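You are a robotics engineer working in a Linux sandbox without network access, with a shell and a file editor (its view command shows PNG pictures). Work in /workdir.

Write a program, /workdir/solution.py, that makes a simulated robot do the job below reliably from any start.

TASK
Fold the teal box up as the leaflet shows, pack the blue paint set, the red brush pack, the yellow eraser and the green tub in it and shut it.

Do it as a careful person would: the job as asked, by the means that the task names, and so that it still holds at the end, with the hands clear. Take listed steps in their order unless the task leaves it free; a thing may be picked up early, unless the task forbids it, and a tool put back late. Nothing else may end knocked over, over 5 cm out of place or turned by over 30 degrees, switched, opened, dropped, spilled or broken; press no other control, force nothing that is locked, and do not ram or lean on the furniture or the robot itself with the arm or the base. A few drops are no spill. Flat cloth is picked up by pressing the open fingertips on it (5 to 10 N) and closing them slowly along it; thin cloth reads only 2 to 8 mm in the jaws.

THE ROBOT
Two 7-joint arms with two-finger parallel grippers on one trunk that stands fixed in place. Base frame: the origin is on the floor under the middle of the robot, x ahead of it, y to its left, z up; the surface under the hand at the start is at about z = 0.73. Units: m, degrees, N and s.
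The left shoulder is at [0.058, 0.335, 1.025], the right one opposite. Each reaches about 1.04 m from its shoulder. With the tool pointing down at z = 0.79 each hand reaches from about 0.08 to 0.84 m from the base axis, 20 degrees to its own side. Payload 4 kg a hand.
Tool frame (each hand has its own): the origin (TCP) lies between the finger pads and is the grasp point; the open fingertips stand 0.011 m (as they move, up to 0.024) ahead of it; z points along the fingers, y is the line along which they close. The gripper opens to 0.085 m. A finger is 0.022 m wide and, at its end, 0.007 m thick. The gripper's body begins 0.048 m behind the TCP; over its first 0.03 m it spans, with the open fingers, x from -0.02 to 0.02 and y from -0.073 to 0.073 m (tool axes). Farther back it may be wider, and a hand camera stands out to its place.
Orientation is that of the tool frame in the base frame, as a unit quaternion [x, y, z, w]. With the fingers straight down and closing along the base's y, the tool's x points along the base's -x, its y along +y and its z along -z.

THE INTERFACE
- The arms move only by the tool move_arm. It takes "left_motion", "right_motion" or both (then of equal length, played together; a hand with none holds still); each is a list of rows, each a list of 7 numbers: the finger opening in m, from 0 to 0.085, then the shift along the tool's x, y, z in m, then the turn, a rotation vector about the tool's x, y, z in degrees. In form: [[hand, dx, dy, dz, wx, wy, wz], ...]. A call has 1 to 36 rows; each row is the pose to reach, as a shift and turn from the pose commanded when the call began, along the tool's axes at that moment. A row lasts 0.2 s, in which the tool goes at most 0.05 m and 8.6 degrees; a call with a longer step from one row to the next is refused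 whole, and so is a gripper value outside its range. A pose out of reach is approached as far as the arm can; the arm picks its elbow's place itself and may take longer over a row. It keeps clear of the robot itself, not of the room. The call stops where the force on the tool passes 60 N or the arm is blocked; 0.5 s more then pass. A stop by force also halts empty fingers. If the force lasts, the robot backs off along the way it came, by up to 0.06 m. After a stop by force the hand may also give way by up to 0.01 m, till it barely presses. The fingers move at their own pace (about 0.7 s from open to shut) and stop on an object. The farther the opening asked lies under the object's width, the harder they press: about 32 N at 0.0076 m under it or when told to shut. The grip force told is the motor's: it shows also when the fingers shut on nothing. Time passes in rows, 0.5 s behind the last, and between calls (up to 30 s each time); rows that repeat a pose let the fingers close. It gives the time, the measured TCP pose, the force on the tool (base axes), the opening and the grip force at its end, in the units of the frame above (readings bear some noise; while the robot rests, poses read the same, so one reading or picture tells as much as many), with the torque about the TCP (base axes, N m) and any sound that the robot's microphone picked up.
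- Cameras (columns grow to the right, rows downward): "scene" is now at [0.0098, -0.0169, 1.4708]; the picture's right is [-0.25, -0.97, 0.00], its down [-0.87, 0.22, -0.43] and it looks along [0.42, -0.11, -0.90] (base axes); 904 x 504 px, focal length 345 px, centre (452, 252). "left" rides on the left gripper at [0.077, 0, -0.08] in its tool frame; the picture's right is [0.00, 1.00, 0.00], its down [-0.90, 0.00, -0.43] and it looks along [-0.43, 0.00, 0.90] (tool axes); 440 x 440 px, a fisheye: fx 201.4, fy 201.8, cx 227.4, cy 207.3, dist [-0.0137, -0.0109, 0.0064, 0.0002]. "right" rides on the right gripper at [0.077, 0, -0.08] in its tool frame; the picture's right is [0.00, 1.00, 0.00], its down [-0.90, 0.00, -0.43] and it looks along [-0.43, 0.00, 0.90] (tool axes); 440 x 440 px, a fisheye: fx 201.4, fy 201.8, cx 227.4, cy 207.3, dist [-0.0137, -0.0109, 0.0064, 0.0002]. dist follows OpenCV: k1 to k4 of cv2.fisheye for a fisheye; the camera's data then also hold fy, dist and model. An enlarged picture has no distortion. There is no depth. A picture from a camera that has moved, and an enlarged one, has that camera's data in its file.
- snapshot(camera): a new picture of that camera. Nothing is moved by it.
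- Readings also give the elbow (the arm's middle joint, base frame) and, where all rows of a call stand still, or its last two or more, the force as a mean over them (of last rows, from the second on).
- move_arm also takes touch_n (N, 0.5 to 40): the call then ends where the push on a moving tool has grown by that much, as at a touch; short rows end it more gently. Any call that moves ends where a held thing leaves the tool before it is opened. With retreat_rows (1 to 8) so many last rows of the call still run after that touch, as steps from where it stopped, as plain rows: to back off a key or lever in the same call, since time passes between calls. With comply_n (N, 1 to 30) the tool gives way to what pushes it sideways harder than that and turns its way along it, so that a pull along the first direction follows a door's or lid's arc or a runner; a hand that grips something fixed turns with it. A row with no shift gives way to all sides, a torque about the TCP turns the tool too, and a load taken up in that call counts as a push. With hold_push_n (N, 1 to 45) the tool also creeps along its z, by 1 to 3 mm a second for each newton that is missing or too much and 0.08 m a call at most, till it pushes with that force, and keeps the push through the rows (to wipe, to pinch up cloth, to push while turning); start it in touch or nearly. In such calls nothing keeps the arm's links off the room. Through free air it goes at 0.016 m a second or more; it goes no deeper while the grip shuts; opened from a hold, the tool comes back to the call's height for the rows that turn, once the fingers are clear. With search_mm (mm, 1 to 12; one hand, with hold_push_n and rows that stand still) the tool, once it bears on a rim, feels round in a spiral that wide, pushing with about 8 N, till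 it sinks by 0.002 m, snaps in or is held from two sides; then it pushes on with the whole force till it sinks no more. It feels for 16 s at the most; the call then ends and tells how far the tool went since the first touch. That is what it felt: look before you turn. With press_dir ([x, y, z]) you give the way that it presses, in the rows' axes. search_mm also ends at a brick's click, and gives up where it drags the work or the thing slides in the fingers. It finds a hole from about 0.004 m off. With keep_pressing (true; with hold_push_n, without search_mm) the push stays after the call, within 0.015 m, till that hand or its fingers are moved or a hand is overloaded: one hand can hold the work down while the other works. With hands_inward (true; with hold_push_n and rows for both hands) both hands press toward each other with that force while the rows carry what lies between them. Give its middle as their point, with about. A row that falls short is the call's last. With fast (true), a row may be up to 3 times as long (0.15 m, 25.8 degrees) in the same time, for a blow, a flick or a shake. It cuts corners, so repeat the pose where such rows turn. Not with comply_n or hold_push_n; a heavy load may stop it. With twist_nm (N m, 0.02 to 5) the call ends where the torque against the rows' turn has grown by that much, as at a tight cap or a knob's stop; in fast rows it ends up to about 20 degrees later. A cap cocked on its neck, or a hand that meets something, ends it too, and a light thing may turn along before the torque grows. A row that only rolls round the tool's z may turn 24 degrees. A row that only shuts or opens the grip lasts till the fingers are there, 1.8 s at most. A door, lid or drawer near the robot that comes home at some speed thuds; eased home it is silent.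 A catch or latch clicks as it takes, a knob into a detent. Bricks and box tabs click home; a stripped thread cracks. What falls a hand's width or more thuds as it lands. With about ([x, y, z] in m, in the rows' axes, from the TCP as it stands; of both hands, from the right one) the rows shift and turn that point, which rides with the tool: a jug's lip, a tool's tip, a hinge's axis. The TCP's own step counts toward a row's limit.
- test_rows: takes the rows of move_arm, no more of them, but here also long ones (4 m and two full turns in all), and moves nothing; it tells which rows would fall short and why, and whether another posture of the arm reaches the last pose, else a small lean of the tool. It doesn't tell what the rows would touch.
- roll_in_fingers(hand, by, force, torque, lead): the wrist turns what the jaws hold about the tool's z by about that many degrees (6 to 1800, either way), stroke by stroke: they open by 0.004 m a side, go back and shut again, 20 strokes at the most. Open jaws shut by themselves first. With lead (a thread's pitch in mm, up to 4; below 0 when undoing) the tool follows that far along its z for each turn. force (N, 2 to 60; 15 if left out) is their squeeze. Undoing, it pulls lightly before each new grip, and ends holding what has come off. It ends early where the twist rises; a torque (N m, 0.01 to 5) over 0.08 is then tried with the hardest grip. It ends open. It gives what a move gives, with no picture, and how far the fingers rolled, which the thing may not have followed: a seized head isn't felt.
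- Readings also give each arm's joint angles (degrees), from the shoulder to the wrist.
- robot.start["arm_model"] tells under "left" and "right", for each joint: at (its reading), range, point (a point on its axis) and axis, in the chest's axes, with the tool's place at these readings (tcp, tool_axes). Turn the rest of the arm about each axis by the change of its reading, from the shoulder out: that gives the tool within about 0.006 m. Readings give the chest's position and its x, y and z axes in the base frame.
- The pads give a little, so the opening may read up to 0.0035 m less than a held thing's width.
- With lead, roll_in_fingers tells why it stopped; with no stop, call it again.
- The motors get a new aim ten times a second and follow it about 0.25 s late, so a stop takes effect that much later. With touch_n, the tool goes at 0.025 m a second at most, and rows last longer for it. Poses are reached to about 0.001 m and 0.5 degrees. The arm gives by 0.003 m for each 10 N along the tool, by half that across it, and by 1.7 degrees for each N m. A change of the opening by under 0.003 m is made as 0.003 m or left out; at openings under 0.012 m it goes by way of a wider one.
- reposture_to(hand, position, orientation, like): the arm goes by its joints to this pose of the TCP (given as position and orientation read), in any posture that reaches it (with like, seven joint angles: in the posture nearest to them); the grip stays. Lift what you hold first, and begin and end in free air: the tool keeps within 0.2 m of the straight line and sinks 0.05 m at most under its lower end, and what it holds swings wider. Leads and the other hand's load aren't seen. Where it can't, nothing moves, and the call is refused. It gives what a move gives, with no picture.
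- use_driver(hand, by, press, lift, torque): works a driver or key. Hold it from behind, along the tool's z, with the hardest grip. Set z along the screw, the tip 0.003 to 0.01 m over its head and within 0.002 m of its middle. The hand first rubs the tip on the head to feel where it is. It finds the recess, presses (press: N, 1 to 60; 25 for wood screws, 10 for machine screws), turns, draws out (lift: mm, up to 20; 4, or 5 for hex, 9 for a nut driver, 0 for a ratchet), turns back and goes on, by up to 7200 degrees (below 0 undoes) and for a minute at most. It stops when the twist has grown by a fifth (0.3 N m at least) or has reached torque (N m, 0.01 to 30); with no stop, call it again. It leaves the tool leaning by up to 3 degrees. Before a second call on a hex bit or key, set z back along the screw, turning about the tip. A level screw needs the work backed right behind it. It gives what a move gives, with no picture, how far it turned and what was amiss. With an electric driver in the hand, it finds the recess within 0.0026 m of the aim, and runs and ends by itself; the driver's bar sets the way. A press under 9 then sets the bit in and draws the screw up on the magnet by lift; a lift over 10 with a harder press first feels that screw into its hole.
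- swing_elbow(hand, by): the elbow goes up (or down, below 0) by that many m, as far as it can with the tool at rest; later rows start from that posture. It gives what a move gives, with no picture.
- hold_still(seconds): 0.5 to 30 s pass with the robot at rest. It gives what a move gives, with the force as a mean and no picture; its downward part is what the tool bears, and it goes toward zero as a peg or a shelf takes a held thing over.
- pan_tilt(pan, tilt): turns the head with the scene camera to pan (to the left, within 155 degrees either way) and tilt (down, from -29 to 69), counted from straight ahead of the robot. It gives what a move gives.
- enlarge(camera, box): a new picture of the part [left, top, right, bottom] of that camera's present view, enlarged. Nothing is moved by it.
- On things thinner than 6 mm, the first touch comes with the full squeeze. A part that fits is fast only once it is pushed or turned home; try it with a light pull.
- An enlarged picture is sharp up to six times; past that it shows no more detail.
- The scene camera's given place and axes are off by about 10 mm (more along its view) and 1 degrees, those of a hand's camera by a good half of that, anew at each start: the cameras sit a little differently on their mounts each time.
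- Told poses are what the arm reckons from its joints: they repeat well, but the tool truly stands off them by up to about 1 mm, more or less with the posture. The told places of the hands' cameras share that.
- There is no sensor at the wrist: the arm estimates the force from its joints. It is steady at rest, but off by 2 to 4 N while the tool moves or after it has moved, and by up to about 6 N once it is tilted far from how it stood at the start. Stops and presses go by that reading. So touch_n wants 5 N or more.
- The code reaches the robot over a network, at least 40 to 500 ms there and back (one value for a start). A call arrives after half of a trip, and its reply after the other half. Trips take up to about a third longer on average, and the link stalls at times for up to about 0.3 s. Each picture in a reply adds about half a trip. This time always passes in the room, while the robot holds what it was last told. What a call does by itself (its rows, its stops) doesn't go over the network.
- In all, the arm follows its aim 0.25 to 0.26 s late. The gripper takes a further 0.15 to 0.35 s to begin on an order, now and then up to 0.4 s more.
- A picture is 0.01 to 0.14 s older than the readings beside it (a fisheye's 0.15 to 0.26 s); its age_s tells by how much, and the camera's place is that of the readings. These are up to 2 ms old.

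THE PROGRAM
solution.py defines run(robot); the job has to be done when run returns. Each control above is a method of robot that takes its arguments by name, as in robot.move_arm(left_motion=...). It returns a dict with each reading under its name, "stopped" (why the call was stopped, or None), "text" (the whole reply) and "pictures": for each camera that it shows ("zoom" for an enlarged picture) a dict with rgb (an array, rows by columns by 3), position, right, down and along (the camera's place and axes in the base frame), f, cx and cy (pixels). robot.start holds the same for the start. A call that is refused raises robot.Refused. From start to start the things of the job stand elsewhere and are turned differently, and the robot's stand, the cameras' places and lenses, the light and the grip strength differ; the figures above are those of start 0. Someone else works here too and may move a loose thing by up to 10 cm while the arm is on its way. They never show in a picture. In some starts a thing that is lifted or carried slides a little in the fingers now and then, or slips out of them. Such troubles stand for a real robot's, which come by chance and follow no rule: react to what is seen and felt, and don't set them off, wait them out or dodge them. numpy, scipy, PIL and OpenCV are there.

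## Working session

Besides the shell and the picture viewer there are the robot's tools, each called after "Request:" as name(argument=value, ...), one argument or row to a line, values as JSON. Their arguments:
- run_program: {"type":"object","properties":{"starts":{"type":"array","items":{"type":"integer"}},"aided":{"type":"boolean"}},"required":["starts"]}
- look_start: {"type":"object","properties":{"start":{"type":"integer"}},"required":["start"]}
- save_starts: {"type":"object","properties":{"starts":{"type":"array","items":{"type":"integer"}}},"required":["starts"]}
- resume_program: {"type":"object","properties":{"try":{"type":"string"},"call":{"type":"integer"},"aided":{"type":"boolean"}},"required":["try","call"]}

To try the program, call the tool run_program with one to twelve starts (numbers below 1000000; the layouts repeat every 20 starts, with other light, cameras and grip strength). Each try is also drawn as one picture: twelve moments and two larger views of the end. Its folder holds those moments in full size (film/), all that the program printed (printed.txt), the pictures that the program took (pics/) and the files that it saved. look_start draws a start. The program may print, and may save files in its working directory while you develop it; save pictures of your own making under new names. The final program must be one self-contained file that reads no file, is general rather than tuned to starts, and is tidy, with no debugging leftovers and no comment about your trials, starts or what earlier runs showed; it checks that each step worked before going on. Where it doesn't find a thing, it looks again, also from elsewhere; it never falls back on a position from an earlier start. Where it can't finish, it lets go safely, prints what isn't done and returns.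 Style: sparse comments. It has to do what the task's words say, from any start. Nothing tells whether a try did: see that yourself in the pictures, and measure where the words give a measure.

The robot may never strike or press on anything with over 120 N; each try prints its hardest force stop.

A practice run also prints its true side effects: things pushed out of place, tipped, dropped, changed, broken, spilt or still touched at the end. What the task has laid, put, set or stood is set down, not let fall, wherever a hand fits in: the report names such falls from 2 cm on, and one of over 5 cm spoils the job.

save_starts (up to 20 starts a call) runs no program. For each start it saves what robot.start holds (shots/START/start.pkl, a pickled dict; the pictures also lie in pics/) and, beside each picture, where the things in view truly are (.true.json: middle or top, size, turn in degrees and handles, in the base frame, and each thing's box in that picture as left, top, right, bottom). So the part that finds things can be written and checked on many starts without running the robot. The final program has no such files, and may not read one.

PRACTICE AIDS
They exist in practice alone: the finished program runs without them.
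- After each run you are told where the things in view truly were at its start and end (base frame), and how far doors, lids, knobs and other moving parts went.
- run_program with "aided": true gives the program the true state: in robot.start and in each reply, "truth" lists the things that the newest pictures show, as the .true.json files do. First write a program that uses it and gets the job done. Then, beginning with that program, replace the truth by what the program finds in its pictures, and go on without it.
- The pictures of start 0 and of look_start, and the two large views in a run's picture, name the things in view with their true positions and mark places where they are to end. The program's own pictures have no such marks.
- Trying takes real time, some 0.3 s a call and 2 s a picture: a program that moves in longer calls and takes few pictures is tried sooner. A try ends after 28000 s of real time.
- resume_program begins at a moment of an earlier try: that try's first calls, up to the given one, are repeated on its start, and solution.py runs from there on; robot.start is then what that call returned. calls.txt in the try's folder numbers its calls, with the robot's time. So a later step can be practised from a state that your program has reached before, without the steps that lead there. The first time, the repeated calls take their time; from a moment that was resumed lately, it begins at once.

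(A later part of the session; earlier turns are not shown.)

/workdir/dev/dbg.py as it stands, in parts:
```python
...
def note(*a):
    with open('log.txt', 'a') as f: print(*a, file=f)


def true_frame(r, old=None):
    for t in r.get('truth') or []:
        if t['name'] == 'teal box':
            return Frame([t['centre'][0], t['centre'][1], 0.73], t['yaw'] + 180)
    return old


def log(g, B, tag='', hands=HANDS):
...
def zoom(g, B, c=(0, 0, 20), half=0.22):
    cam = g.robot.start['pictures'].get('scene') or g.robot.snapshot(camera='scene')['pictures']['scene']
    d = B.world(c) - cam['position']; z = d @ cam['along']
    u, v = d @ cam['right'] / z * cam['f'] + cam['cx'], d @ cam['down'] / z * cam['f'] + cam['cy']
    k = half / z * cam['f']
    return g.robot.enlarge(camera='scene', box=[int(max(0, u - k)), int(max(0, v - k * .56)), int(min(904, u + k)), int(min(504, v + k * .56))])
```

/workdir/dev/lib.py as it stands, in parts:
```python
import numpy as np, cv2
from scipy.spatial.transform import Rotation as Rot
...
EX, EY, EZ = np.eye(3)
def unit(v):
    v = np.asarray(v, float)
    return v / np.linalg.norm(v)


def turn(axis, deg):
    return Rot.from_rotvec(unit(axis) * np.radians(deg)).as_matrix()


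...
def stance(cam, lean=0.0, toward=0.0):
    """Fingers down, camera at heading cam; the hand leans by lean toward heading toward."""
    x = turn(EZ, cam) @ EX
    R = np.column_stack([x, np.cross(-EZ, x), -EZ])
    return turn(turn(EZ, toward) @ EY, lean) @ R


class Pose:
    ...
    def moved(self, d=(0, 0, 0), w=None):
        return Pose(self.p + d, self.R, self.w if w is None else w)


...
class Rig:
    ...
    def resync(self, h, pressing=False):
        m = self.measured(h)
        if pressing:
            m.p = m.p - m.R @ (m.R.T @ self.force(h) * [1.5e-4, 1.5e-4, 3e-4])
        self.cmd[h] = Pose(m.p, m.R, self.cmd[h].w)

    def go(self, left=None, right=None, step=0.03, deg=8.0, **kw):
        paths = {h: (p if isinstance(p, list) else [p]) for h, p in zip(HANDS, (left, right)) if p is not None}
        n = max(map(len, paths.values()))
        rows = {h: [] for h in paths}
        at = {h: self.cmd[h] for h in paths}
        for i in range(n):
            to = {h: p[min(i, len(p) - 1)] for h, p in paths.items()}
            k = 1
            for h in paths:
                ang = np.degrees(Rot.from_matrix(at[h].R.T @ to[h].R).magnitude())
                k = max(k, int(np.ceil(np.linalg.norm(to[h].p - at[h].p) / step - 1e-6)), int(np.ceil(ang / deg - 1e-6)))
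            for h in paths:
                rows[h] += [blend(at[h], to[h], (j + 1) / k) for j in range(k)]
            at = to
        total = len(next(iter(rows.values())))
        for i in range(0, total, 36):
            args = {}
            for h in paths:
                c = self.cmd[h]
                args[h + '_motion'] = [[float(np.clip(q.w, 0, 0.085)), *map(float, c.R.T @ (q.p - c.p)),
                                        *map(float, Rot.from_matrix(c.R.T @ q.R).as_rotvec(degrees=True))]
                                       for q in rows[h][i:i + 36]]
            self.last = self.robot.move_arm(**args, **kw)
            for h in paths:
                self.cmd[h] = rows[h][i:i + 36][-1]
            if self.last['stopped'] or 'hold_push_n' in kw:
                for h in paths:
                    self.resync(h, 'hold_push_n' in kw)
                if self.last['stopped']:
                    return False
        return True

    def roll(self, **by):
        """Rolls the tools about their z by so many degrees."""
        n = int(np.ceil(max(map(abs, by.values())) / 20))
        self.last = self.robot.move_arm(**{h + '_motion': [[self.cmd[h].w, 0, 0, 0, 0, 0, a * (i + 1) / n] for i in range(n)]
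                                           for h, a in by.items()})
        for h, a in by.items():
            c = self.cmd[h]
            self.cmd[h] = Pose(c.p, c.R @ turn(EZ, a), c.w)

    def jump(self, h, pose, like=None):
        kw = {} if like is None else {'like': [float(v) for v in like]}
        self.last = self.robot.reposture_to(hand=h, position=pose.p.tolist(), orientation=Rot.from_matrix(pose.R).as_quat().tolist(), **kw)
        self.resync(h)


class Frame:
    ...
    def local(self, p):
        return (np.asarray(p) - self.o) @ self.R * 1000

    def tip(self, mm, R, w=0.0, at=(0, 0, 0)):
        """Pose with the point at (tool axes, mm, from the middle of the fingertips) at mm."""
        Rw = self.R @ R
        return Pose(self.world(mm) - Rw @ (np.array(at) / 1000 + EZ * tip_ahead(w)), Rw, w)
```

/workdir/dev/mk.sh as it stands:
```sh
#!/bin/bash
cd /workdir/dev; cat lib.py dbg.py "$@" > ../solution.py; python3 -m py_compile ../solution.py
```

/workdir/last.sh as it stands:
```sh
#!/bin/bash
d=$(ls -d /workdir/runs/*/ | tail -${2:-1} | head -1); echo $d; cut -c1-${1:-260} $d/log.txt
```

View /workdir/tmp/a.png

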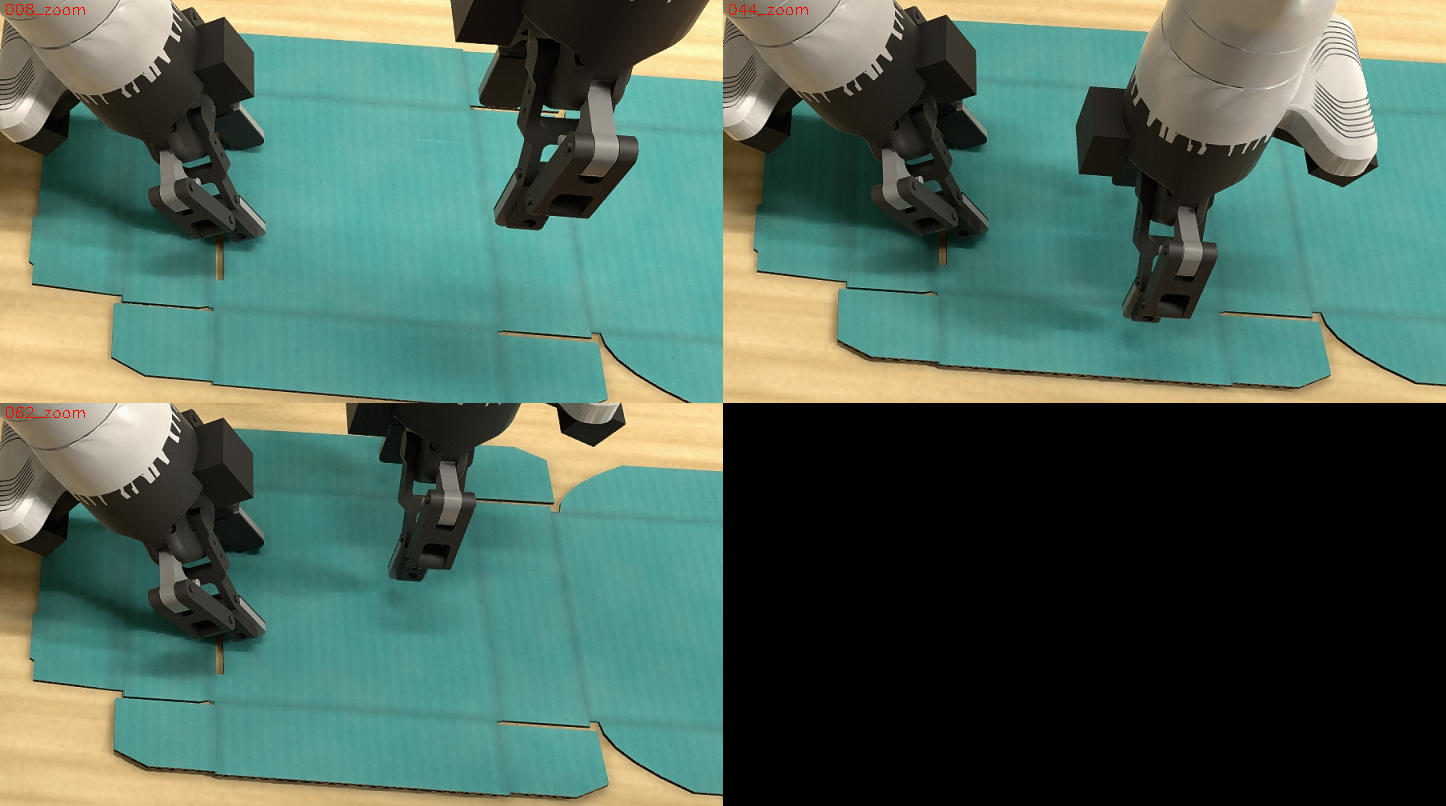

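```bash
cd /workdir; cat > dev/lay.py <<'E'
import json,pickle,numpy as np,cv2,glob
tiles=[]
for s in range(20):
    st=pickle.load(open(f'shots/{s}/start.pkl','rb'))
    T={t['name']:t for t in json.load(open(glob.glob(f'shots/{s}/pics/*scene*.true.json')[0]))['things']}
    b=T['teal box']; g=T.get('starter goods board',{'centre':[0,0],'yaw':0})
    print(s,b['centre'][:2],(b['yaw']+360)%360-180,g['centre'][:2],g['yaw'],end=' | ' if s%2==0 else '\n')
    c=st['pictures']['scene']
    ys,xs=np.meshgrid(np.linspace(.6,-.75,360),np.linspace(.95,.1,227))
    P=np.dstack([xs,ys,np.full_like(xs,.73)])-c['position']
    z=P@c['along']
    im=cv2.remap(c['rgb'][...,::-1].copy(),(P@c['right']/z*c['f']+c['cx']).astype('f'),(P@c['down']/z*c['f']+c['cy']).astype('f'),cv2.INTER_LINEAR)
    for x in (.3,.5,.7):
        for y in (-.4,-.2,0,.2,.4): cv2.circle(im,(int((.6-y)/1.35*360),int((.95-x)/.85*227)),1,(0,0,255),-1)
    cv2.putText(im,str(s),(4,16),0,.6,(0,0,255),2); tiles.append(im)
cv2.imwrite('tmp/a.png',np.vstack([np.hstack(tiles[i:i+4]) for i in range(0,20,4)]))
E
python3 dev/lay.py
```

```text
0 [0.525, -0.21] -33.0 [0.662, 0.205] -10.0 | 1 [0.472, -0.249] -38.0 [0.428, 0.202] 36.0
2 [0.481, -0.108] 9.0 [0.53, 0.211] -108.0 | 3 [0.49, -0.135] -18.0 [0.561, 0.233] -150.0
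4 [0.392, -0.167] -10.0 [0.411, 0.249] -42.0 | 5 [0.39, -0.053] -8.0 [0.521, 0.301] -140.0
6 [0.444, -0.288] -23.0 [0.419, 0.17] -150.0 | 7 [0.497, -0.15] 9.0 [0.561, 0.247] -163.0
8 [0.465, -0.171] -16.0 [0, 0] 0 | 9 [0.501, -0.201] -37.0 [0.537, 0.165] 68.0
10 [0.537, -0.136] 24.0 [0.544, 0.247] 142.0 | 11 [0.552, -0.187] -38.0 [0.654, 0.184] 77.0
12 [0.511, -0.265] 24.0 [0.473, 0.211] 3.0 | 13 [0.443, -0.16] -10.0 [0.534, 0.178] 180.0
14 [0.559, -0.168] 8.0 [0.644, 0.189] -76.0 | 15 [0.504, -0.079] -5.0 [0.438, 0.25] 144.0
16 [0.35, -0.144] 24.0 [0.452, 0.193] -109.0 | 17 [0.498, -0.18] 25.0 [0.503, 0.244] -22.0
18 [0.564, -0.194] -37.0 [0.595, 0.25] 60.0 | 19 [0.52, -0.163] 1.0 [0.583, 0.25] -56.0
```

View /workdir/tmp/a.png

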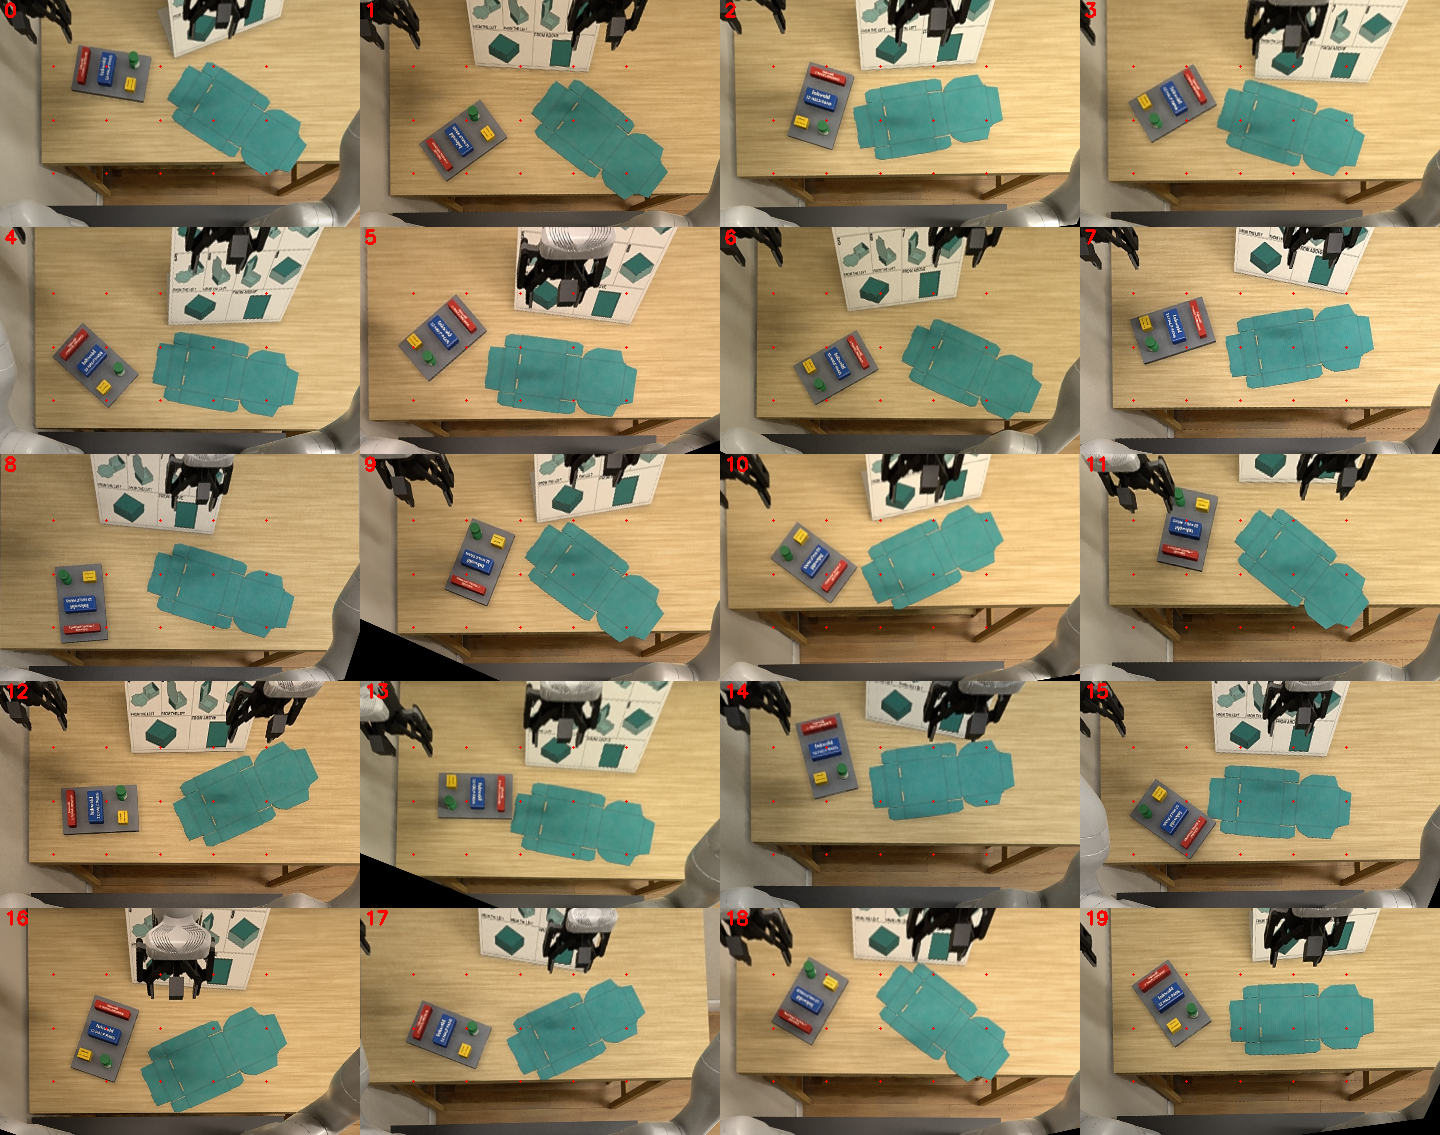

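```bash
cd /workdir; cat > dev/e4.py <<'E'


def run(robot):
    g = Rig(robot); B = true_frame(robot.start)
    cam = robot.start['pictures']['scene']
    g.go(left=g.cmd['left'].moved((-0.1, 0.1, 0)), right=g.cmd['right'].moved((-0.1, -0.1, 0)))
    c = np.array([0.45, -0.12, 0.92]); v = unit(c - cam['position'])
    z = unit(np.cross(EZ, v)); 
    for k, (yv, w) in enumerate(((v, 0.0), (np.cross(z, v), 0.0), (np.cross(z, v), 0.04), (np.cross(z, v), 0.085))):
        R = np.column_stack([np.cross(yv, z), yv, z])
        if k == 0 and R[2, 0] < 0: R = R @ turn(EZ, 180)
        if k and R[:, 0] @ v < 0: R = R @ turn(EZ, 180)
        p = Pose(c + z * 0.07, R, w)
        if k < 2: g.jump('right', p)
        g.go(right=[p] * 5)
        r = zoom(g, B, B.local(c), 0.16)
        note(k, r['right_position'], r['right_orientation'])
E
dev/mk.sh e4.py
```

```text
(no output)
```

Request:
run_program(
  starts=[19],
  aided=true,
)

```text
start 19: the program crashed; ended at 9 s after 4 calls; force stops 0; side effects: none; picture: runs/018_start19/film.png
truly, at the start (base frame, m): teal box middle [0.52, -0.163, 0.731], turned -179.0 degrees; blue paint set middle [0.593, 0.257, 0.752], turned -56.0 degrees; teal box inside top [0.52, -0.165, 0.733], turned -179.0 degrees; red brush pack middle [0.665, 0.307, 0.751], turned -56.0 degrees; yellow eraser middle [0.489, 0.236, 0.751], turned -56.0 degrees; green tub middle [0.537, 0.167, 0.76], turned -56.0 degrees; teal box right side middle [0.412, -0.165, 0.731], turned to -0.0 degrees (shut 90.0, open 0.0); teal box right front ear middle [0.411, -0.053, 0.731], turned to -0.0 degrees (shut 90.0, open 0.0); starter goods board middle [0.583, 0.25, 0.736], turned -56.0 degrees; teal box front wall middle [0.518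, -0.051, 0.731], turned to -0.0 degrees (shut 90.0, open 0.0); teal box wall top middle [0.517, -0.022, 0.731], turned to -0.0 degrees (shut 90.0, open 0.0); teal box inner wall middle [0.516, 0.006, 0.731], turned to -0.0 degrees (shut 90.0, open 0.0); teal box right back ear middle [0.415, -0.277, 0.731], turned to 0.0 degrees (shut 90.0, open 0.0); teal box back wall middle [0.522, -0.276, 0.731], turned to -0.0 degrees (shut 90.0, open 0.0); teal box left side middle [0.627, -0.161, 0.731], turned to -0.0 degrees (shut 90.0, open 0.0); teal box left front ear middle [0.625, -0.049, 0.731], turned to -0.0 degrees (shut 90.0, open 0.0)
truly, at the end (base frame, m): teal box middle [0.52, -0.163, 0.731], turned -179.0 degrees; blue paint set middle [0.593, 0.257, 0.752], turned -56.0 degrees; teal box inside top [0.52, -0.165, 0.733], turned -179.0 degrees; red brush pack middle [0.665, 0.307, 0.751], turned -56.0 degrees; yellow eraser middle [0.489, 0.236, 0.751], turned -56.0 degrees; green tub middle [0.537, 0.167, 0.76], turned -56.0 degrees; teal box front wall middle [0.518, -0.051, 0.731], turned to -0.0 degrees (shut 90.0, open 0.0); teal box wall top middle [0.517, -0.022, 0.731], turned to -0.0 degrees (shut 90.0, open 0.0); teal box right front ear middle [0.411, -0.053, 0.731], turned to -0.0 degrees (shut 90.0, open 0.0); teal box inner wall middle [0.516, 0.006, 0.731], turned to -0.0 degrees (shut 90.0, open 0.0); teal box right side middle [0.412, -0.165, 0.731], turned to -0.0 degrees (shut 90.0, open 0.0); teal box left front ear middle [0.625, -0.049, 0.731], turned to -0.0 degrees (shut 90.0, open 0.0); teal box left side middle [0.627, -0.161, 0.731], turned to -0.0 degrees (shut 90.0, open 0.0); teal box back wall middle [0.522, -0.276, 0.731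], turned to -0.0 degrees (shut 90.0, open 0.0); teal box right back ear middle [0.415, -0.277, 0.731], turned to 0.0 degrees (shut 90.0, open 0.0); teal box left back ear middle [0.629, -0.273, 0.731], turned to 0.0 degrees (shut 90.0, open 0.0)
truly, parts that move: teal box right side turns from 90 (shut) to 0 (open) degrees: -0 at the start, -0 to -0 on the way, -0 at the end; teal box right front ear turns from 90 (shut) to 0 (open) degrees: -0 at the start, -0 to -0 on the way, -0 at the end; teal box front wall turns from 90 (shut) to 0 (open) degrees: -0 at the start, -0 to -0 on the way, -0 at the end; teal box wall top turns from 90 (shut) to 0 (open) degrees: -0 at the start, -0 to -0 on the way, -0 at the end; teal box inner wall turns from 90 (shut) to 0 (open) degrees: -0 at the start, -0 to -0 on the way, -0 at the end; teal box right back ear turns from 90 (shut) to 0 (open) degrees: 0 at the start, 0 to 0 on the way, 0 at the end; teal box back wall turns from 90 (shut) to 0 (open) degrees: -0 at the start, -0 to -0 on the way, -0 at the end; teal box left side turns from 90 (shut) to 0 (open) degrees: -0 at the start, -0 to -0 on the way, -0 at the end
Traceback (most recent call last):
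  File "solution.py", line 183, in run
    note(k, r['right_position'], r['right_orientation'])
            ~^^^^^^^^^^^^^^^^^^
KeyError: 'right_position'
```

```bash
cd /workdir; ./last.sh 260; ls runs/018*/pics; cat runs/018*/pics/*zoom.json | head -40 | tr -d ' \n' | cut -c1-600
```

```text
/workdir/runs/018_start19/
000_left.json
000_left.png
000_right.json
000_right.png
000_scene.json
000_scene.png
005_zoom.json
005_zoom.png
{"position":[0.0242,0.0103,1.4831],"right":[0.1313,-0.9913,-0.0003],"down":[-0.8116,-0.1074,-0.5742],"along":[0.5692,0.0756,-0.8187],"f":1950.0,"cx":-66.4,"cy":278.4,"age_s":0.047}cut: /workdir/runs/018_start19//log.txt: No such file or directory
```

```bash
cd /workdir; cat > dev/p1.py <<'E'


def facing(R, d):
    return np.sign(R[:, 1] @ d)


def ang(g, name):
    return ([t['now'] for t in g.last['truth'] if t['name'] == 'teal box ' + name] or [None])[0]


def sind(a): return np.sin(np.radians(a))
def cosd(a): return np.cos(np.radians(a))


def peel(g, B, h, hinge, out, L, cam, top=16, d=11, depth=12, l0=-3, over=13):
    R0 = stance(cam); axis = np.cross(out, EZ); sg = facing(R0, -out)
    def P(d, z, lean, w):
        return B.tip(hinge - out * d + EZ * z, turn(axis, lean) @ R0, w / 1000, [0, sg * w / 2, 0])
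    w0, w1 = L + d + 5, L + d - over
    g.go(**{h: [P(d, 80, l0, w0), P(d, 10, l0, w0)]})
    g.go(**{h: P(d, 2.6 - depth, l0, w0)}, step=0.005)
    dd = d - over / 2
    g.go(**{h: [P(dd, 2.6 - depth, l0, w1)] * 3})
    ok = g.go(**{h: P(dd, 2.6 - depth, top, w1)}, deg=4); log(g, B, 'rock', (h,))
    g.go(**{h: [P(d, 8, top, w0 + 8)] * 2})
    return ok


def arc(g, B, h, hinge, out, L, cam, a0, bite=7, z0=1):
    R0 = stance(cam); sg = facing(R0, out); w = 0.085
    def Q(d, z, lean=-3): return B.tip(hinge + out * d + EZ * z, turn(np.cross(out, EZ), lean) @ R0, w, [0, sg * w * 500, 0])
    g.go(**{h: [Q(L + 7, 25), Q(L + 5, z0)]})
    path = [Q((L - bite) * cosd(a), z0 + (L - 3) * (sind(a) - sind(a0))) for a in np.linspace(a0, 65, 7)]
    g.go(**{h: path[:2]}, step=0.004)
    g.go(**{h: path[2:] + [Q(0, L - 15)]}, step=0.006); log(g, B, 'arc', (h,))
    return Q


LIKE = [0, 40, 0, 90, 0, 60, -100]


def drag(g, B, h, T):
    R = stance(-90); c = [0, -30, 0]
    g.go(**{h: [B.tip([0, -30, 60], R, .08), B.tip([0, -30, 8], R, .08)]})
    g.go(**{h: B.tip([0, -30, -5], R, .08)}, step=0.005)
    g.go(**{h: T.tip([0, -30, -5], R, .08)}, step=0.012, deg=4); log(g, T, 'drag', (h,))
    g.go(**{h: T.tip([0, -30, 70], R, .08)}); log(g, T, 'up', (h,))
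E
cat > dev/e4.py <<'E'


def ear(g, B, h, sx, sy, cam, top=135, wait=10, z=14, r=36):
    R = stance(cam); c = np.array([sx * 81.5, sy * 83.3, z])
    def Q(a, t=0, up=0):
        u = np.array([-sx * sind(a), sy * cosd(a), 0]); n = np.array([sx * cosd(a), sy * sind(a), 0])
        half = 1.3 + abs(n @ R[:, 0]) * 11 + abs(n @ R[:, 1]) * 10
        return B.tip(c + u * r + n * (half + t) + EZ * up, R, 0)
    g.go(**{h: [Q(0, 22, 70), Q(0, 22)]})
    g.go(**{h: [Q(a) for a in np.linspace(0, 90, 7)]}, step=0.012); log(g, B, 'ear90', (h,))
    g.go(**{h: [Q(a) for a in np.linspace(90, top, 4)[1:]]}, step=0.012); log(g, B, 'ear', (h,))
    zoom(g, B, half=0.16)
    g.last = g.robot.hold_still(seconds=wait)
    g.go(**{h: [Q(a) for a in np.linspace(top, 65, 5)] + [Q(65, 0, 70)]}, step=0.02); log(g, B, 'rest', (h,))


def run(robot):
    g = Rig(robot); B = true_frame(robot.start); R_ = ('right',)
    cam = robot.start['pictures']['scene']
    g.go(left=g.cmd['left'].moved((-0.1, 0.1, 0), w=0.04), right=g.cmd['right'].moved((-0.1, -0.1, 0)))
    c = np.array([0.45, -0.12, 0.92]); v = unit(c - cam['position'])
    z = unit(np.cross(EZ, v)); 
    for k, (yv, w) in enumerate(((v, 0.0), (np.cross(z, v), 0.0), (np.cross(z, v), 0.085))):
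        R = np.column_stack([np.cross(yv, z), yv, z])
        if k == 0 and R[2, 0] < 0: R = R @ turn(EZ, 180)
        if k and R[:, 0] @ v < 0: R = R @ turn(EZ, 180)
        p = Pose(c + z * 0.07, R, w)
        if k < 2: g.jump('right', p)
        g.go(right=[p] * 5)
        zoom(g, B, B.local(c), 0.22); r = g.last
        note('HAND', k, list(r['right_position']), list(r['right_orientation']))
    RL = stance(90, 35, 90); RR = stance(-90, 35, -90)
    H = lambda y, z, w=0.04, x=0: B.tip([x, y, z], RL, w)
    g.jump('right', B.tip([0, -30, 200], stance(-90), .08), LIKE)
    drag(g, B, 'right', Frame([0.42, -0.17, 0.73], 0))
    B = true_frame(g.last)
    g.jump('left', H(150, 200), LIKE)
    for s in (-1, 1):
        out = s * EX; hinge = np.array([s * 81.5, -30, 0])
        peel(g, true_frame(g.last), 'right', hinge, out, 51.2, -90)
        B = true_frame(g.last)
        g.go(left=[H(60, 40, .04, -s * 15), H(60, 14, .04, -s * 15)])
        g.go(left=H(60, -5, .04, -s * 15), step=0.004)
        Q = arc(g, B, 'right', hinge, out, 51.2, -90, 3)
        for a, wait in (((136, 0), (136, 3), (136, 6), (136, 12), (136, 30)) if s < 0 else ((136, 30),)):
            g.go(right=[Q(40 * cosd(b), 2.6 + 40 * sind(b), 0) for b in np.linspace(90, a, 4)], step=0.02)
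            if wait: g.last = robot.hold_still(seconds=wait)
            a1 = ang(g, 'left side' if s > 0 else 'right side')
            g.go(right=[Q(40 * cosd(b), 2.6 + 40 * sind(b), 0) for b in np.linspace(a, 90, 3)] + [Q(35, 36, 0)], step=0.03); log(g, B, 'w%d a%.0f' % (wait, a1), ())
        g.go(right=Q(35, 90, 0), left=H(60, 40, .04, -s * 15))
    B = true_frame(g.last)
    g.go(left=B.tip([0, 150, 110], stance(90), 0), right=[B.tip([0, -60, 80], RR, 0.05), B.tip([0, -60, 14], RR, 0.05)])
    g.go(right=B.tip([0, -60, -3], RR, 0.05), step=0.005); log(g, B, 'hold')
    ear(g, B, 'left', -1, 1, 90)
    ear(g, B, 'left', 1, 1, 90, top=145, wait=3)
    zoom(g, B, half=0.16)
E
dev/mk.sh p1.py e4.py
```

```text
(no output)
```

Request:
run_program(
  starts=[19],
  aided=true,
)

```text
start 19: the program ran to its end; ended at 216 s after 69 calls; force stops 0; side effects: starter box is still touched; picture: runs/019_start19/film.png
truly, at the start (base frame, m): teal box middle [0.52, -0.163, 0.731], turned -179.0 degrees; blue paint set middle [0.593, 0.257, 0.752], turned -56.0 degrees; teal box inside top [0.52, -0.165, 0.733], turned -179.0 degrees; red brush pack middle [0.665, 0.307, 0.751], turned -56.0 degrees; yellow eraser middle [0.489, 0.236, 0.751], turned -56.0 degrees; green tub middle [0.537, 0.167, 0.76], turned -56.0 degrees; teal box right side middle [0.412, -0.165, 0.731], turned to -0.0 degrees (shut 90.0, open 0.0); teal box right front ear middle [0.411, -0.053, 0.731], turned to -0.0 degrees (shut 90.0, open 0.0); starter goods board middle [0.583, 0.25, 0.736], turned -56.0 degrees; teal box front wall middle [0.518, -0.051, 0.731], turned to -0.0 degrees (shut 90.0, open 0.0); teal box wall top middle [0.517, -0.022, 0.731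], turned to -0.0 degrees (shut 90.0, open 0.0); teal box inner wall middle [0.516, 0.006, 0.731], turned to -0.0 degrees (shut 90.0, open 0.0); teal box right back ear middle [0.415, -0.277, 0.731], turned to 0.0 degrees (shut 90.0, open 0.0); teal box back wall middle [0.522, -0.276, 0.731], turned to -0.0 degrees (shut 90.0, open 0.0); teal box left side middle [0.627, -0.161, 0.731], turned to -0.0 degrees (shut 90.0, open 0.0); teal box left front ear middle [0.625, -0.049, 0.731], turned to -0.0 degrees (shut 90.0, open 0.0)
truly, at the end (base frame, m): teal box middle [0.502, -0.167, 0.731], turned -178.0 degrees; blue paint set middle [0.593, 0.257, 0.752], turned -56.0 degrees; teal box inside top [0.502, -0.168, 0.733], turned -178.0 degrees; red brush pack middle [0.665, 0.307, 0.751], turned -56.0 degrees; yellow eraser middle [0.489, 0.236, 0.751], turned -56.0 degrees; green tub middle [0.537, 0.167, 0.76], turned -56.0 degrees; teal box back wall middle [0.505, -0.279, 0.731], turned to 0.0 degrees (shut 90.0, open 0.0); teal box left back ear middle [0.612, -0.276, 0.733], turned to 0.0 degrees (shut 90.0, open 0.0); teal box right back ear middle [0.398, -0.281, 0.733], turned to 0.0 degrees (shut 90.0, open 0.0); teal box left front ear middle [0.606, -0.051, 0.733], turned to 0.0 degrees (shut 90.0, open 0.0); teal box front wall middle [0.499, -0.054, 0.732], turned to 0.1 degrees (shut 90.0, open 0.0); teal box wall top middle [0.498, -0.026, 0.732], turned to -0.0 degrees (shut 90.0, open 0.0); teal box left side middle [0.609, -0.164, 0.733], turned to 3.6 degrees (shut 90.0, open 0.0); teal box right side middle [0.395, -0.17, 0.733], turned to 3.9 degrees (shut 90.0, open 0.0); teal box inner wall middle [0.497, 0.003, 0.732], turned to -0.0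 degrees (shut 90.0, open 0.0); teal box lid middle [0.508, -0.386, 0.731], turned to -0.0 degrees (shut 90.0, open 0.0)
truly, parts that move: teal box right side turns from 90 (shut) to 0 (open) degrees: -0 at the start, -0 to 18.7 on the way, 3.9 at the end; teal box right front ear turns from 90 (shut) to 0 (open) degrees: -0 at the start, -0 to -0 on the way, 0 at the end; teal box front wall turns from 90 (shut) to 0 (open) degrees: -0 at the start, -0 to 0.2 on the way, 0.1 at the end; teal box wall top turns from 90 (shut) to 0 (open) degrees: -0 at the start, -0 to -0 on the way, -0 at the end; teal box inner wall turns from 90 (shut) to 0 (open) degrees: -0 at the start, -0 to -0 on the way, -0 at the end; teal box right back ear turns from 90 (shut) to 0 (open) degrees: 0 at the start, 0 to 0 on the way, 0 at the end; teal box back wall turns from 90 (shut) to 0 (open) degrees: -0 at the start, -0 to -0 on the way, 0 at the end; teal box left side turns from 90 (shut) to 0 (open) degrees: -0 at the start, -0 to 19.7 on the way, 3.6 at the end
```

```bash
cd /workdir; ./last.sh 260; ls runs/019*/pics | grep png
```

```text
/workdir/runs/019_start19/
HAND 0 [0.4701, -0.0538, 0.9206] [0.695, 0.133, 0.327, -0.627]
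HAND 1 [0.4711, -0.0523, 0.9201] [-0.582, 0.4, 0.212, 0.675]
HAND 2 [0.471, -0.0527, 0.9201] [-0.583, 0.399, 0.212, 0.675]
drag       t34 | R [71.6,-25.3,2.4] e[0.0,0.0,0.0] F[0.9,0.8,1.7] w80.1 | box [77, 5, 1] y1 t0  STOP in row 4 (right hand): the held thing left the tool;
up         t36 | R [-1.1,-30.0,68.8] e[-1.1,0.0,-1.1] F[0.4,-0.2,-2.4] w79.6 | box [77, 5, 2] y1 t0 
rock       t46 | R [-101.2,-28.6,9.2] e[-1.3,1.5,10.7] F[-8.6,-0.9,27.4] w56.1 | box [2, 0, 1] y0 t0 Sn19
arc        t58 | R [-39.9,-29.1,37.5] e[-0.9,0.9,-0.8] F[-2.0,1.7,-1.1] w84.7 | box [3, -1, 1] y1 t0 Sn3.9
w0 a4      t61 | box [3, -1, 1] y1 t0 Sn3.9
w3 a4      t68 | box [3, -1, 1] y1 t0 Sn3.9
w6 a4      t77 | box [3, -1, 1] y1 t0 Sn3.9
w12 a4     t93 | box [3, -1, 1] y1 t0 Sn3.9
w30 a4     t127 | box [3, -1, 1] y1 t0 Sn3.9
rock       t136 | R [105.3,-29.7,9.8] e[4.7,0.3,12.0] F[2.2,-0.6,15.2] w51.9 | box [2, 0, 1] y0 t0 Sn3.9 Sf20
arc        t146 | R [38.3,-30.3,38.9] e[-0.8,-0.3,0.4] F[-0.3,-1.3,-0.8] w85.1 | box [-1, -1, 1] y-1 t0 Sn3.9 Sf3.6
w30 a4     t180 | box [0, -2, 1] y-1 t0 Sn3.9 Sf3.6
hold       t185 | L [-0.8,150.3,110.0] e[-0.8,0.3,0.0] F[0.4,-0.3,1.0] w0.0 | R [1.2,-59.9,8.4] e[1.1,0.3,11.0] F[-2.9,-2.6,21.0] w52.4 | box [0, 0, 1] y0 t0 Sn3.9 Sf3.6
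ear90      t189 | L [-45.8,96.3,13.6] e[-0.3,0.8,-0.4] F[0.8,0.3,-0.1] w0.0 | box [0, 0, 1] y0 t0 Sn3.9 Sf3.6
ear        t190 | L [-44.8,69.5,13.9] e[-0.2,0.3,-0.1] F[-0.2,-1.3,0.1] w0.0 | box [0, 0, 1] y0 t0 Sn3.9 Sf3.6
rest       t204 | L [-55.9,113.2,84.1] e[-0.5,0.7,0.1] F[1.2,0.7,-1.4] w0.0 | box [1, 0, 1] y0 t0 Sn3.9 Sf3.6
ear90      t208 | L [45.6,96.0,14.1] e[0.1,0.4,0.1] F[0.6,0.3,1.0] w0.0 | box [1, 0, 1] y1 t0 Sn3.9 Sf3.6
ear        t210 | L [47.8,63.0,13.8] e[-0.1,0.2,-0.2] F[2.0,-0.6,0.5] w0.0 | box [1, 0, 1] y1 t0 Sn3.9 Sf3.6
rest       t216 | L [55.3,113.5,83.8] e[-0.1,1.0,-0.2] F[1.1,0.8,0.1] w0.0 | box [1, 0, 1] y1 t0 Sn3.9 Sf3.6
000_left.png
000_right.png
000_scene.png
005_zoom.png
009_zoom.png
011_zoom.png
076_zoom.png
083_zoom.png
087_zoom.png
```

```bash
cd /workdir; cat > dev/handgrid.py <<'E'
import cv2,json,numpy as np
from scipy.spatial.transform import Rotation as Rot
P=[([0.4701,-0.0538,0.9206],[0.695,0.133,0.327,-0.627],'005',0),([0.4711,-0.0523,0.9201],[-0.582,0.4,0.212,0.675],'009',1),([0.471,-0.0527,0.9201],[-0.583,0.399,0.212,0.675],'011',1)]
out=[]
for p,q,n,ax in P:
    c=json.load(open(f'runs/019_start19/pics/{n}_zoom.json')); im=cv2.imread(f'runs/019_start19/pics/{n}_zoom.png')
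    R=Rot.from_quat(q).as_matrix(); k=2.4
    zz,aa=np.meshgrid(np.arange(-260,50,1/k),np.arange(125 if ax==0 else 85,-85,-1/k))
    W=np.array(p)+zz[...,None]*R[:,2]/1000+aa[...,None]*R[:,ax]/1000-c['position']; z=W@c['along']
    o=cv2.remap(im,(W@c['right']/z*c['f']+c['cx']).astype('f'),(W@c['down']/z*c['f']+c['cy']).astype('f'),cv2.INTER_LINEAR)
    o=(255*(o/255.)**.6).astype(np.uint8)
    for zv in range(-260,50,20):
        u=int((zv+260)*k); cv2.line(o,(u,0),(u,999),(0,0,255) if zv==0 else (0,200,255),1); cv2.putText(o,str(zv),(u+1,10),0,.35,(0,0,255),1)
    for av in range(-80,125,20):
        v=int((aa[0,0]-av)*k); cv2.line(o,(0,v),(999,v),(0,0,255) if av==0 else (0,200,255),1); cv2.putText(o,str(av),(1,v-1),0,.35,(0,0,255),1)
    out.append(o)
H=out[0].shape[0]; r=np.vstack(out[1:]); l=np.zeros_like(r); l[:H]=out[0]
cv2.imwrite('tmp/a.png',np.hstack([l,r]))
E
python3 dev/handgrid.py
```

```text
(no output)
```

View /workdir/tmp/a.png

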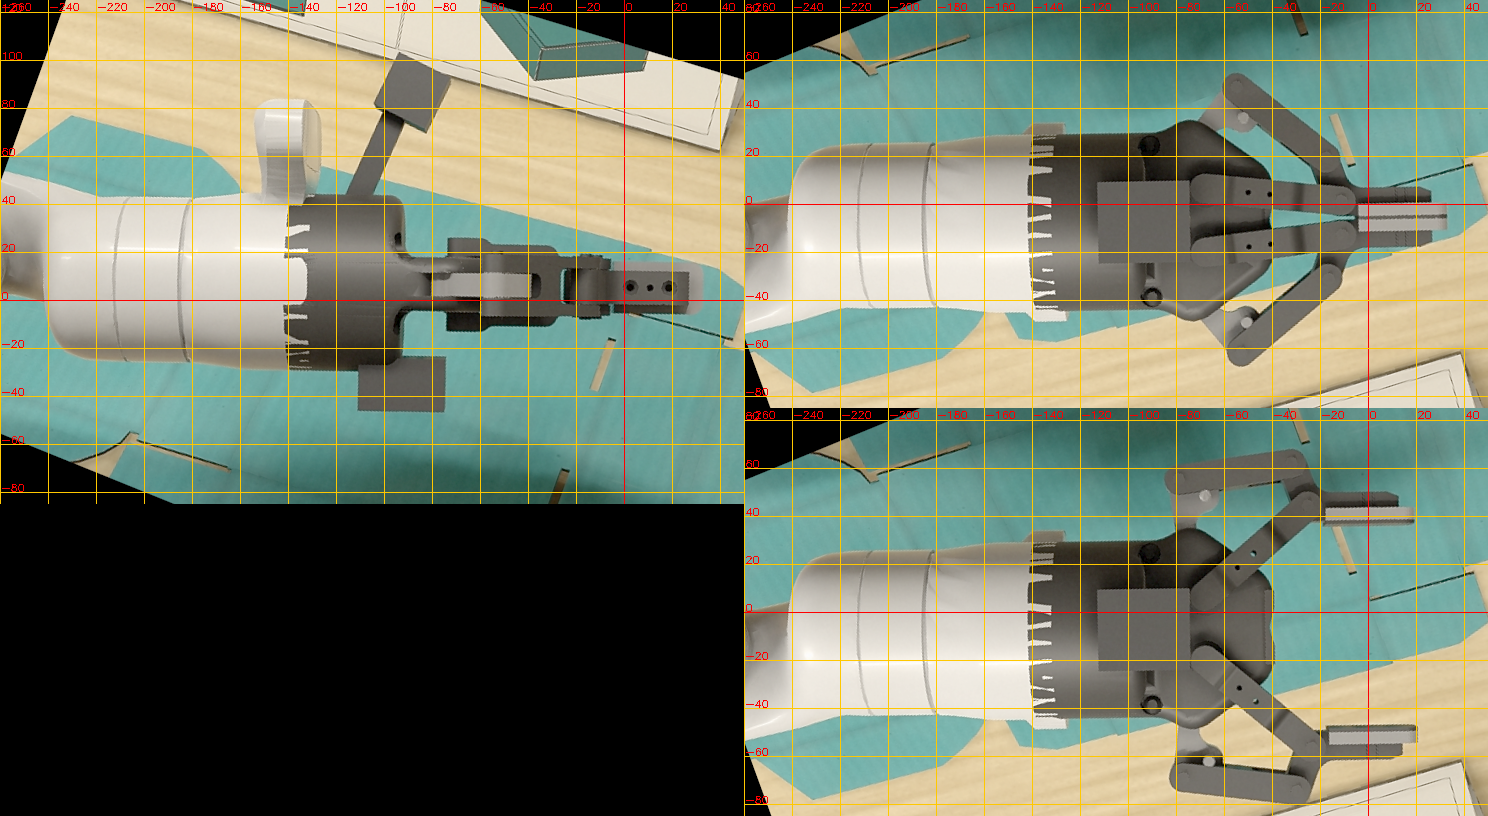

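```bash
cd /workdir
python3 - <<'E'
import re
s=open('dev/lib.py').read()
a=s.index("        total = len(next(iter(rows.values())))"); b=s.index("    def roll(")
s=s[:a]+'''        total = len(next(iter(rows.values())))
        i = 0
        while i < total:
            args = {}
            for h in paths:
                c = self.cmd[h]
                args[h + '_motion'] = [[float(np.clip(q.w, 0, 0.085)), *map(float, c.R.T @ (q.p - c.p)),
                                        *map(float, Rot.from_matrix(c.R.T @ q.R).as_rotvec(degrees=True))]
                                       for q in rows[h][i:i + 36]]
            self.last = self.robot.move_arm(**args, **kw)
            why = self.last['stopped']
            if why and through and 'left the tool' in why:
                n = int(re.search(r'row (\\d+)', why).group(1))
                for h in paths:
                    self.resync(h)
                    self.cmd[h].w = rows[h][min(i + n, total) - 1].w
                return self.go(**{h: rows[h][min(i + n, total) - 1:] for h in paths}, step=step, deg=deg, through=through - 1, **kw)
            for h in paths:
                self.cmd[h] = rows[h][i:i + 36][-1]
            if why or 'hold_push_n' in kw:
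                for h in paths:
                    self.resync(h, 'hold_push_n' in kw)
                if why:
                    return False
            i += 36
        return True

'''+s[b:]
s=s.replace("step=0.03, deg=8.0, **kw","step=0.03, deg=8.0, through=20, **kw").replace("import numpy as np, cv2","import re\nimport numpy as np, cv2")
open('dev/lib.py','w').write(s)
s=open('dev/p1.py').read()
a=s.index("def peel("); b=s.index("LIKE =")
s=s[:a]+'''def peel(g, B, h, hinge, out, L, cam, top=16, d=11, depth=12, l0=-3, over=13, ease=0, more=0):
    R0 = stance(cam); axis = np.cross(out, EZ); sg = facing(R0, -out)
    def P(d, z, lean, w):
        return B.tip(hinge - out * d + EZ * z, turn(axis, lean) @ R0, w / 1000, [0, sg * w / 2, 0])
    w0, w1 = L + d + 5, L + d - over
    g.go(**{h: [P(d, 80, l0, w0)] * (g.cmd[h].p[2] > 0.79) + [P(d, 12, l0, w0)]})
    g.go(**{h: P(d, 2.6 - depth, l0, w0)}, step=0.006)
    dd = d - over / 2
    g.go(**{h: [P(dd, 2.6 - depth, l0, w1)] * 3})
    ok = g.go(**{h: [P(dd, 2.6 - depth + ease * t, l0 + (top - l0) * t, w1 - more * t) for t in np.linspace(0, 1, int(top / 4) + 2)[1:]]}, through=0); log(g, B, 'rock', (h,))
    g.go(**{h: [P(d, 8, top, min(85, w0 + 8))] * 2})
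    return ok


def arc(g, B, h, hinge, out, L, cam, a0, bite=5, z0=2):
    R0 = stance(cam); sg = facing(R0, out); w = 0.085
    def Q(d, z, lean=-8): return B.tip(hinge + out * d + EZ * z, turn(np.cross(out, EZ), lean) @ R0, w, [0, sg * w * 500, 0])
    g.go(**{h: [Q(L + 7, 35), Q(L + 5, z0)]})
    path = [Q((L - bite) * cosd(a) - 2, z0 + (L - 3) * (sind(a) - sind(a0))) for a in np.linspace(a0, 65, 6)]
    g.go(**{h: path[:1] * 2}, step=0.004); log(g, B, 'bite', (h,))
    g.go(**{h: path[1:] + [Q(0, L - 17, 0)]}, step=0.006); log(g, B, 'arc', (h,))
    return Q


'''+s[b:]
open('dev/p1.py','w').write(s)
s=open('dev/e4.py').read()
a=s.index("    c = np.array([0.45"); b=s.index("    RL =")
s=s[:a]+s[b:]
s=s.replace("RL = stance(90, 35, 90); RR = stance(-90, 35, -90)","RL = stance(90, 20, 90); RR = stance(-90, 20, -90)")
s=s.replace("hinge = np.array([s * 81.5, -30, 0])","hinge = np.array([s * 81.5, -40, 0])")
s=s.replace("""        B = true_frame(g.last)
        g.go(left=[H(60, 40, .04, -s * 15), H(60, 14, .04, -s * 15)])
        g.go(left=H(60, -5, .04, -s * 15), step=0.004)
        Q = arc(g, B, 'right', hinge, out, 51.2, -90, 3)""","""        peel(g, true_frame(g.last), 'right', hinge, out, 51.2, -90, top=29, d=28, ease=4, more=4)
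        B = true_frame(g.last); log(g, B, 'rest', ())
        g.go(right=B.tip([s * 100, -40, 60], stance(-90), .085))
        g.go(left=[H(50, 70, .055, -s * 15), H(50, 12, .055, -s * 15)])
        g.go(left=H(50, -5, .055, -s * 15), step=0.004)
        Q = arc(g, B, 'right', hinge, out, 51.2, -90, ang(g, 'left side' if s > 0 else 'right side'))
        assert ang(g, 'left side' if s > 0 else 'right side') > 60""")
s=s.replace("left=H(60, 40, .04, -s * 15))","left=H(70, 90, .055, -s * 15))").replace("[0, -60, ","[0, -45, ")
open('dev/e4.py','w').write(s)
E
dev/mk.sh p1.py e4.py
```

```text
(no output)
```

Request:
run_program(
  starts=[19],
  aided=true,
)

```text
start 19: the program crashed; ended at 28 s after 8 calls; force stops 0; side effects: none; picture: runs/020_start19/film.png
truly, at the start (base frame, m): teal box middle [0.52, -0.163, 0.731], turned -179.0 degrees; blue paint set middle [0.593, 0.257, 0.752], turned -56.0 degrees; teal box inside top [0.52, -0.165, 0.733], turned -179.0 degrees; red brush pack middle [0.665, 0.307, 0.751], turned -56.0 degrees; yellow eraser middle [0.489, 0.236, 0.751], turned -56.0 degrees; green tub middle [0.537, 0.167, 0.76], turned -56.0 degrees; teal box right side middle [0.412, -0.165, 0.731], turned to -0.0 degrees (shut 90.0, open 0.0); teal box right front ear middle [0.411, -0.053, 0.731], turned to -0.0 degrees (shut 90.0, open 0.0); starter goods board middle [0.583, 0.25, 0.736], turned -56.0 degrees; teal box front wall middle [0.518, -0.051, 0.731], turned to -0.0 degrees (shut 90.0, open 0.0); teal box wall top middle [0.517, -0.022, 0.731], turned to -0.0 degrees (shut 90.0, open 0.0); teal box inner wall middle [0.516, 0.006, 0.731], turned to -0.0 degrees (shut 90.0, open 0.0); teal box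 right back ear middle [0.415, -0.277, 0.731], turned to 0.0 degrees (shut 90.0, open 0.0); teal box back wall middle [0.522, -0.276, 0.731], turned to -0.0 degrees (shut 90.0, open 0.0); teal box left side middle [0.627, -0.161, 0.731], turned to -0.0 degrees (shut 90.0, open 0.0); teal box left front ear middle [0.625, -0.049, 0.731], turned to -0.0 degrees (shut 90.0, open 0.0)
truly, at the end (base frame, m): teal box middle [0.441, -0.17, 0.732], turned -178.0 degrees; blue paint set middle [0.593, 0.257, 0.752], turned -56.0 degrees; teal box inside top [0.441, -0.172, 0.733], turned -178.0 degrees; red brush pack middle [0.665, 0.307, 0.751], turned -56.0 degrees; yellow eraser middle [0.489, 0.236, 0.751], turned -56.0 degrees; green tub middle [0.537, 0.167, 0.76], turned -56.0 degrees; teal box back wall middle [0.446, -0.282, 0.731], turned to -0.0 degrees (shut 90.0, open 0.0); teal box right side middle [0.334, -0.174, 0.732], turned to 0.0 degrees (shut 90.0, open 0.0); teal box right back ear middle [0.339, -0.286, 0.732], turned to 0.0 degrees (shut 90.0, open 0.0); teal box left side middle [0.548, -0.166, 0.732], turned to 0.0 degrees (shut 90.0, open 0.0); teal box front wall middle [0.437, -0.058, 0.732], turned to 0.1 degrees (shut 90.0, open 0.0); teal box left back ear middle [0.553, -0.277, 0.732], turned to 0.0 degrees (shut 90.0, open 0.0); teal box right front ear middle [0.33, -0.062, 0.732], turned to 0.0 degrees (shut 90.0, open 0.0); teal box wall top middle [0.436, -0.029, 0.732], turned to -0.0 degrees (shut 90.0, open 0.0); teal box lid middle [0.45, -0.389, 0.731], turned to 0.0 degrees (shut 90.0, open 0.0); teal box left front ear middle [0.544, -0.053, 0.732], turned to 0.0 degrees (shut 90.0, open 0.0)
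truly, parts that move: teal box right side turns from 90 (shut) to 0 (open) degrees: -0 at the start, -0 to -0 on the way, 0 at the end; teal box right front ear turns from 90 (shut) to 0 (open) degrees: -0 at the start, -0 to -0 on the way, 0 at the end; teal box front wall turns from 90 (shut) to 0 (open) degrees: -0 at the start, -0 to 0.1 on the way, 0.1 at the end; teal box wall top turns from 90 (shut) to 0 (open) degrees: -0 at the start, -0 to -0 on the way, -0 at the end; teal box inner wall turns from 90 (shut) to 0 (open) degrees: -0 at the start, -0 to -0 on the way, -0 at the end; teal box right back ear turns from 90 (shut) to 0 (open) degrees: 0 at the start, 0 to 0 on the way, 0 at the end; teal box back wall turns from 90 (shut) to 0 (open) degrees: -0 at the start, -0 to -0 on the way, -0 at the end; teal box left side turns from 90 (shut) to 0 (open) degrees: -0 at the start, -0 to -0 on the way, 0 at the end
Traceback (most recent call last):
  File "solution.py", line 252, in run
    peel(g, true_frame(g.last), 'right', hinge, out, 51.2, -90)
    ~~~~^^^^^^^^^^^^^^^^^^^^^^^^^^^^^^^^^^^^^^^^^^^^^^^^^^^^^^^
  File "solution.py", line 196, in peel
    g.go(**{h: [P(d, 80, l0, w0)] * (g.cmd[h].p[2] > 0.79) + [P(d, 12, l0, w0)]})
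               ~~~~~~~~~~~~~~~~~~~^~~~~~~~~~~~~~~~~~~~~~~~
TypeError: can't multiply sequence by non-int of type 'numpy.bool'
```

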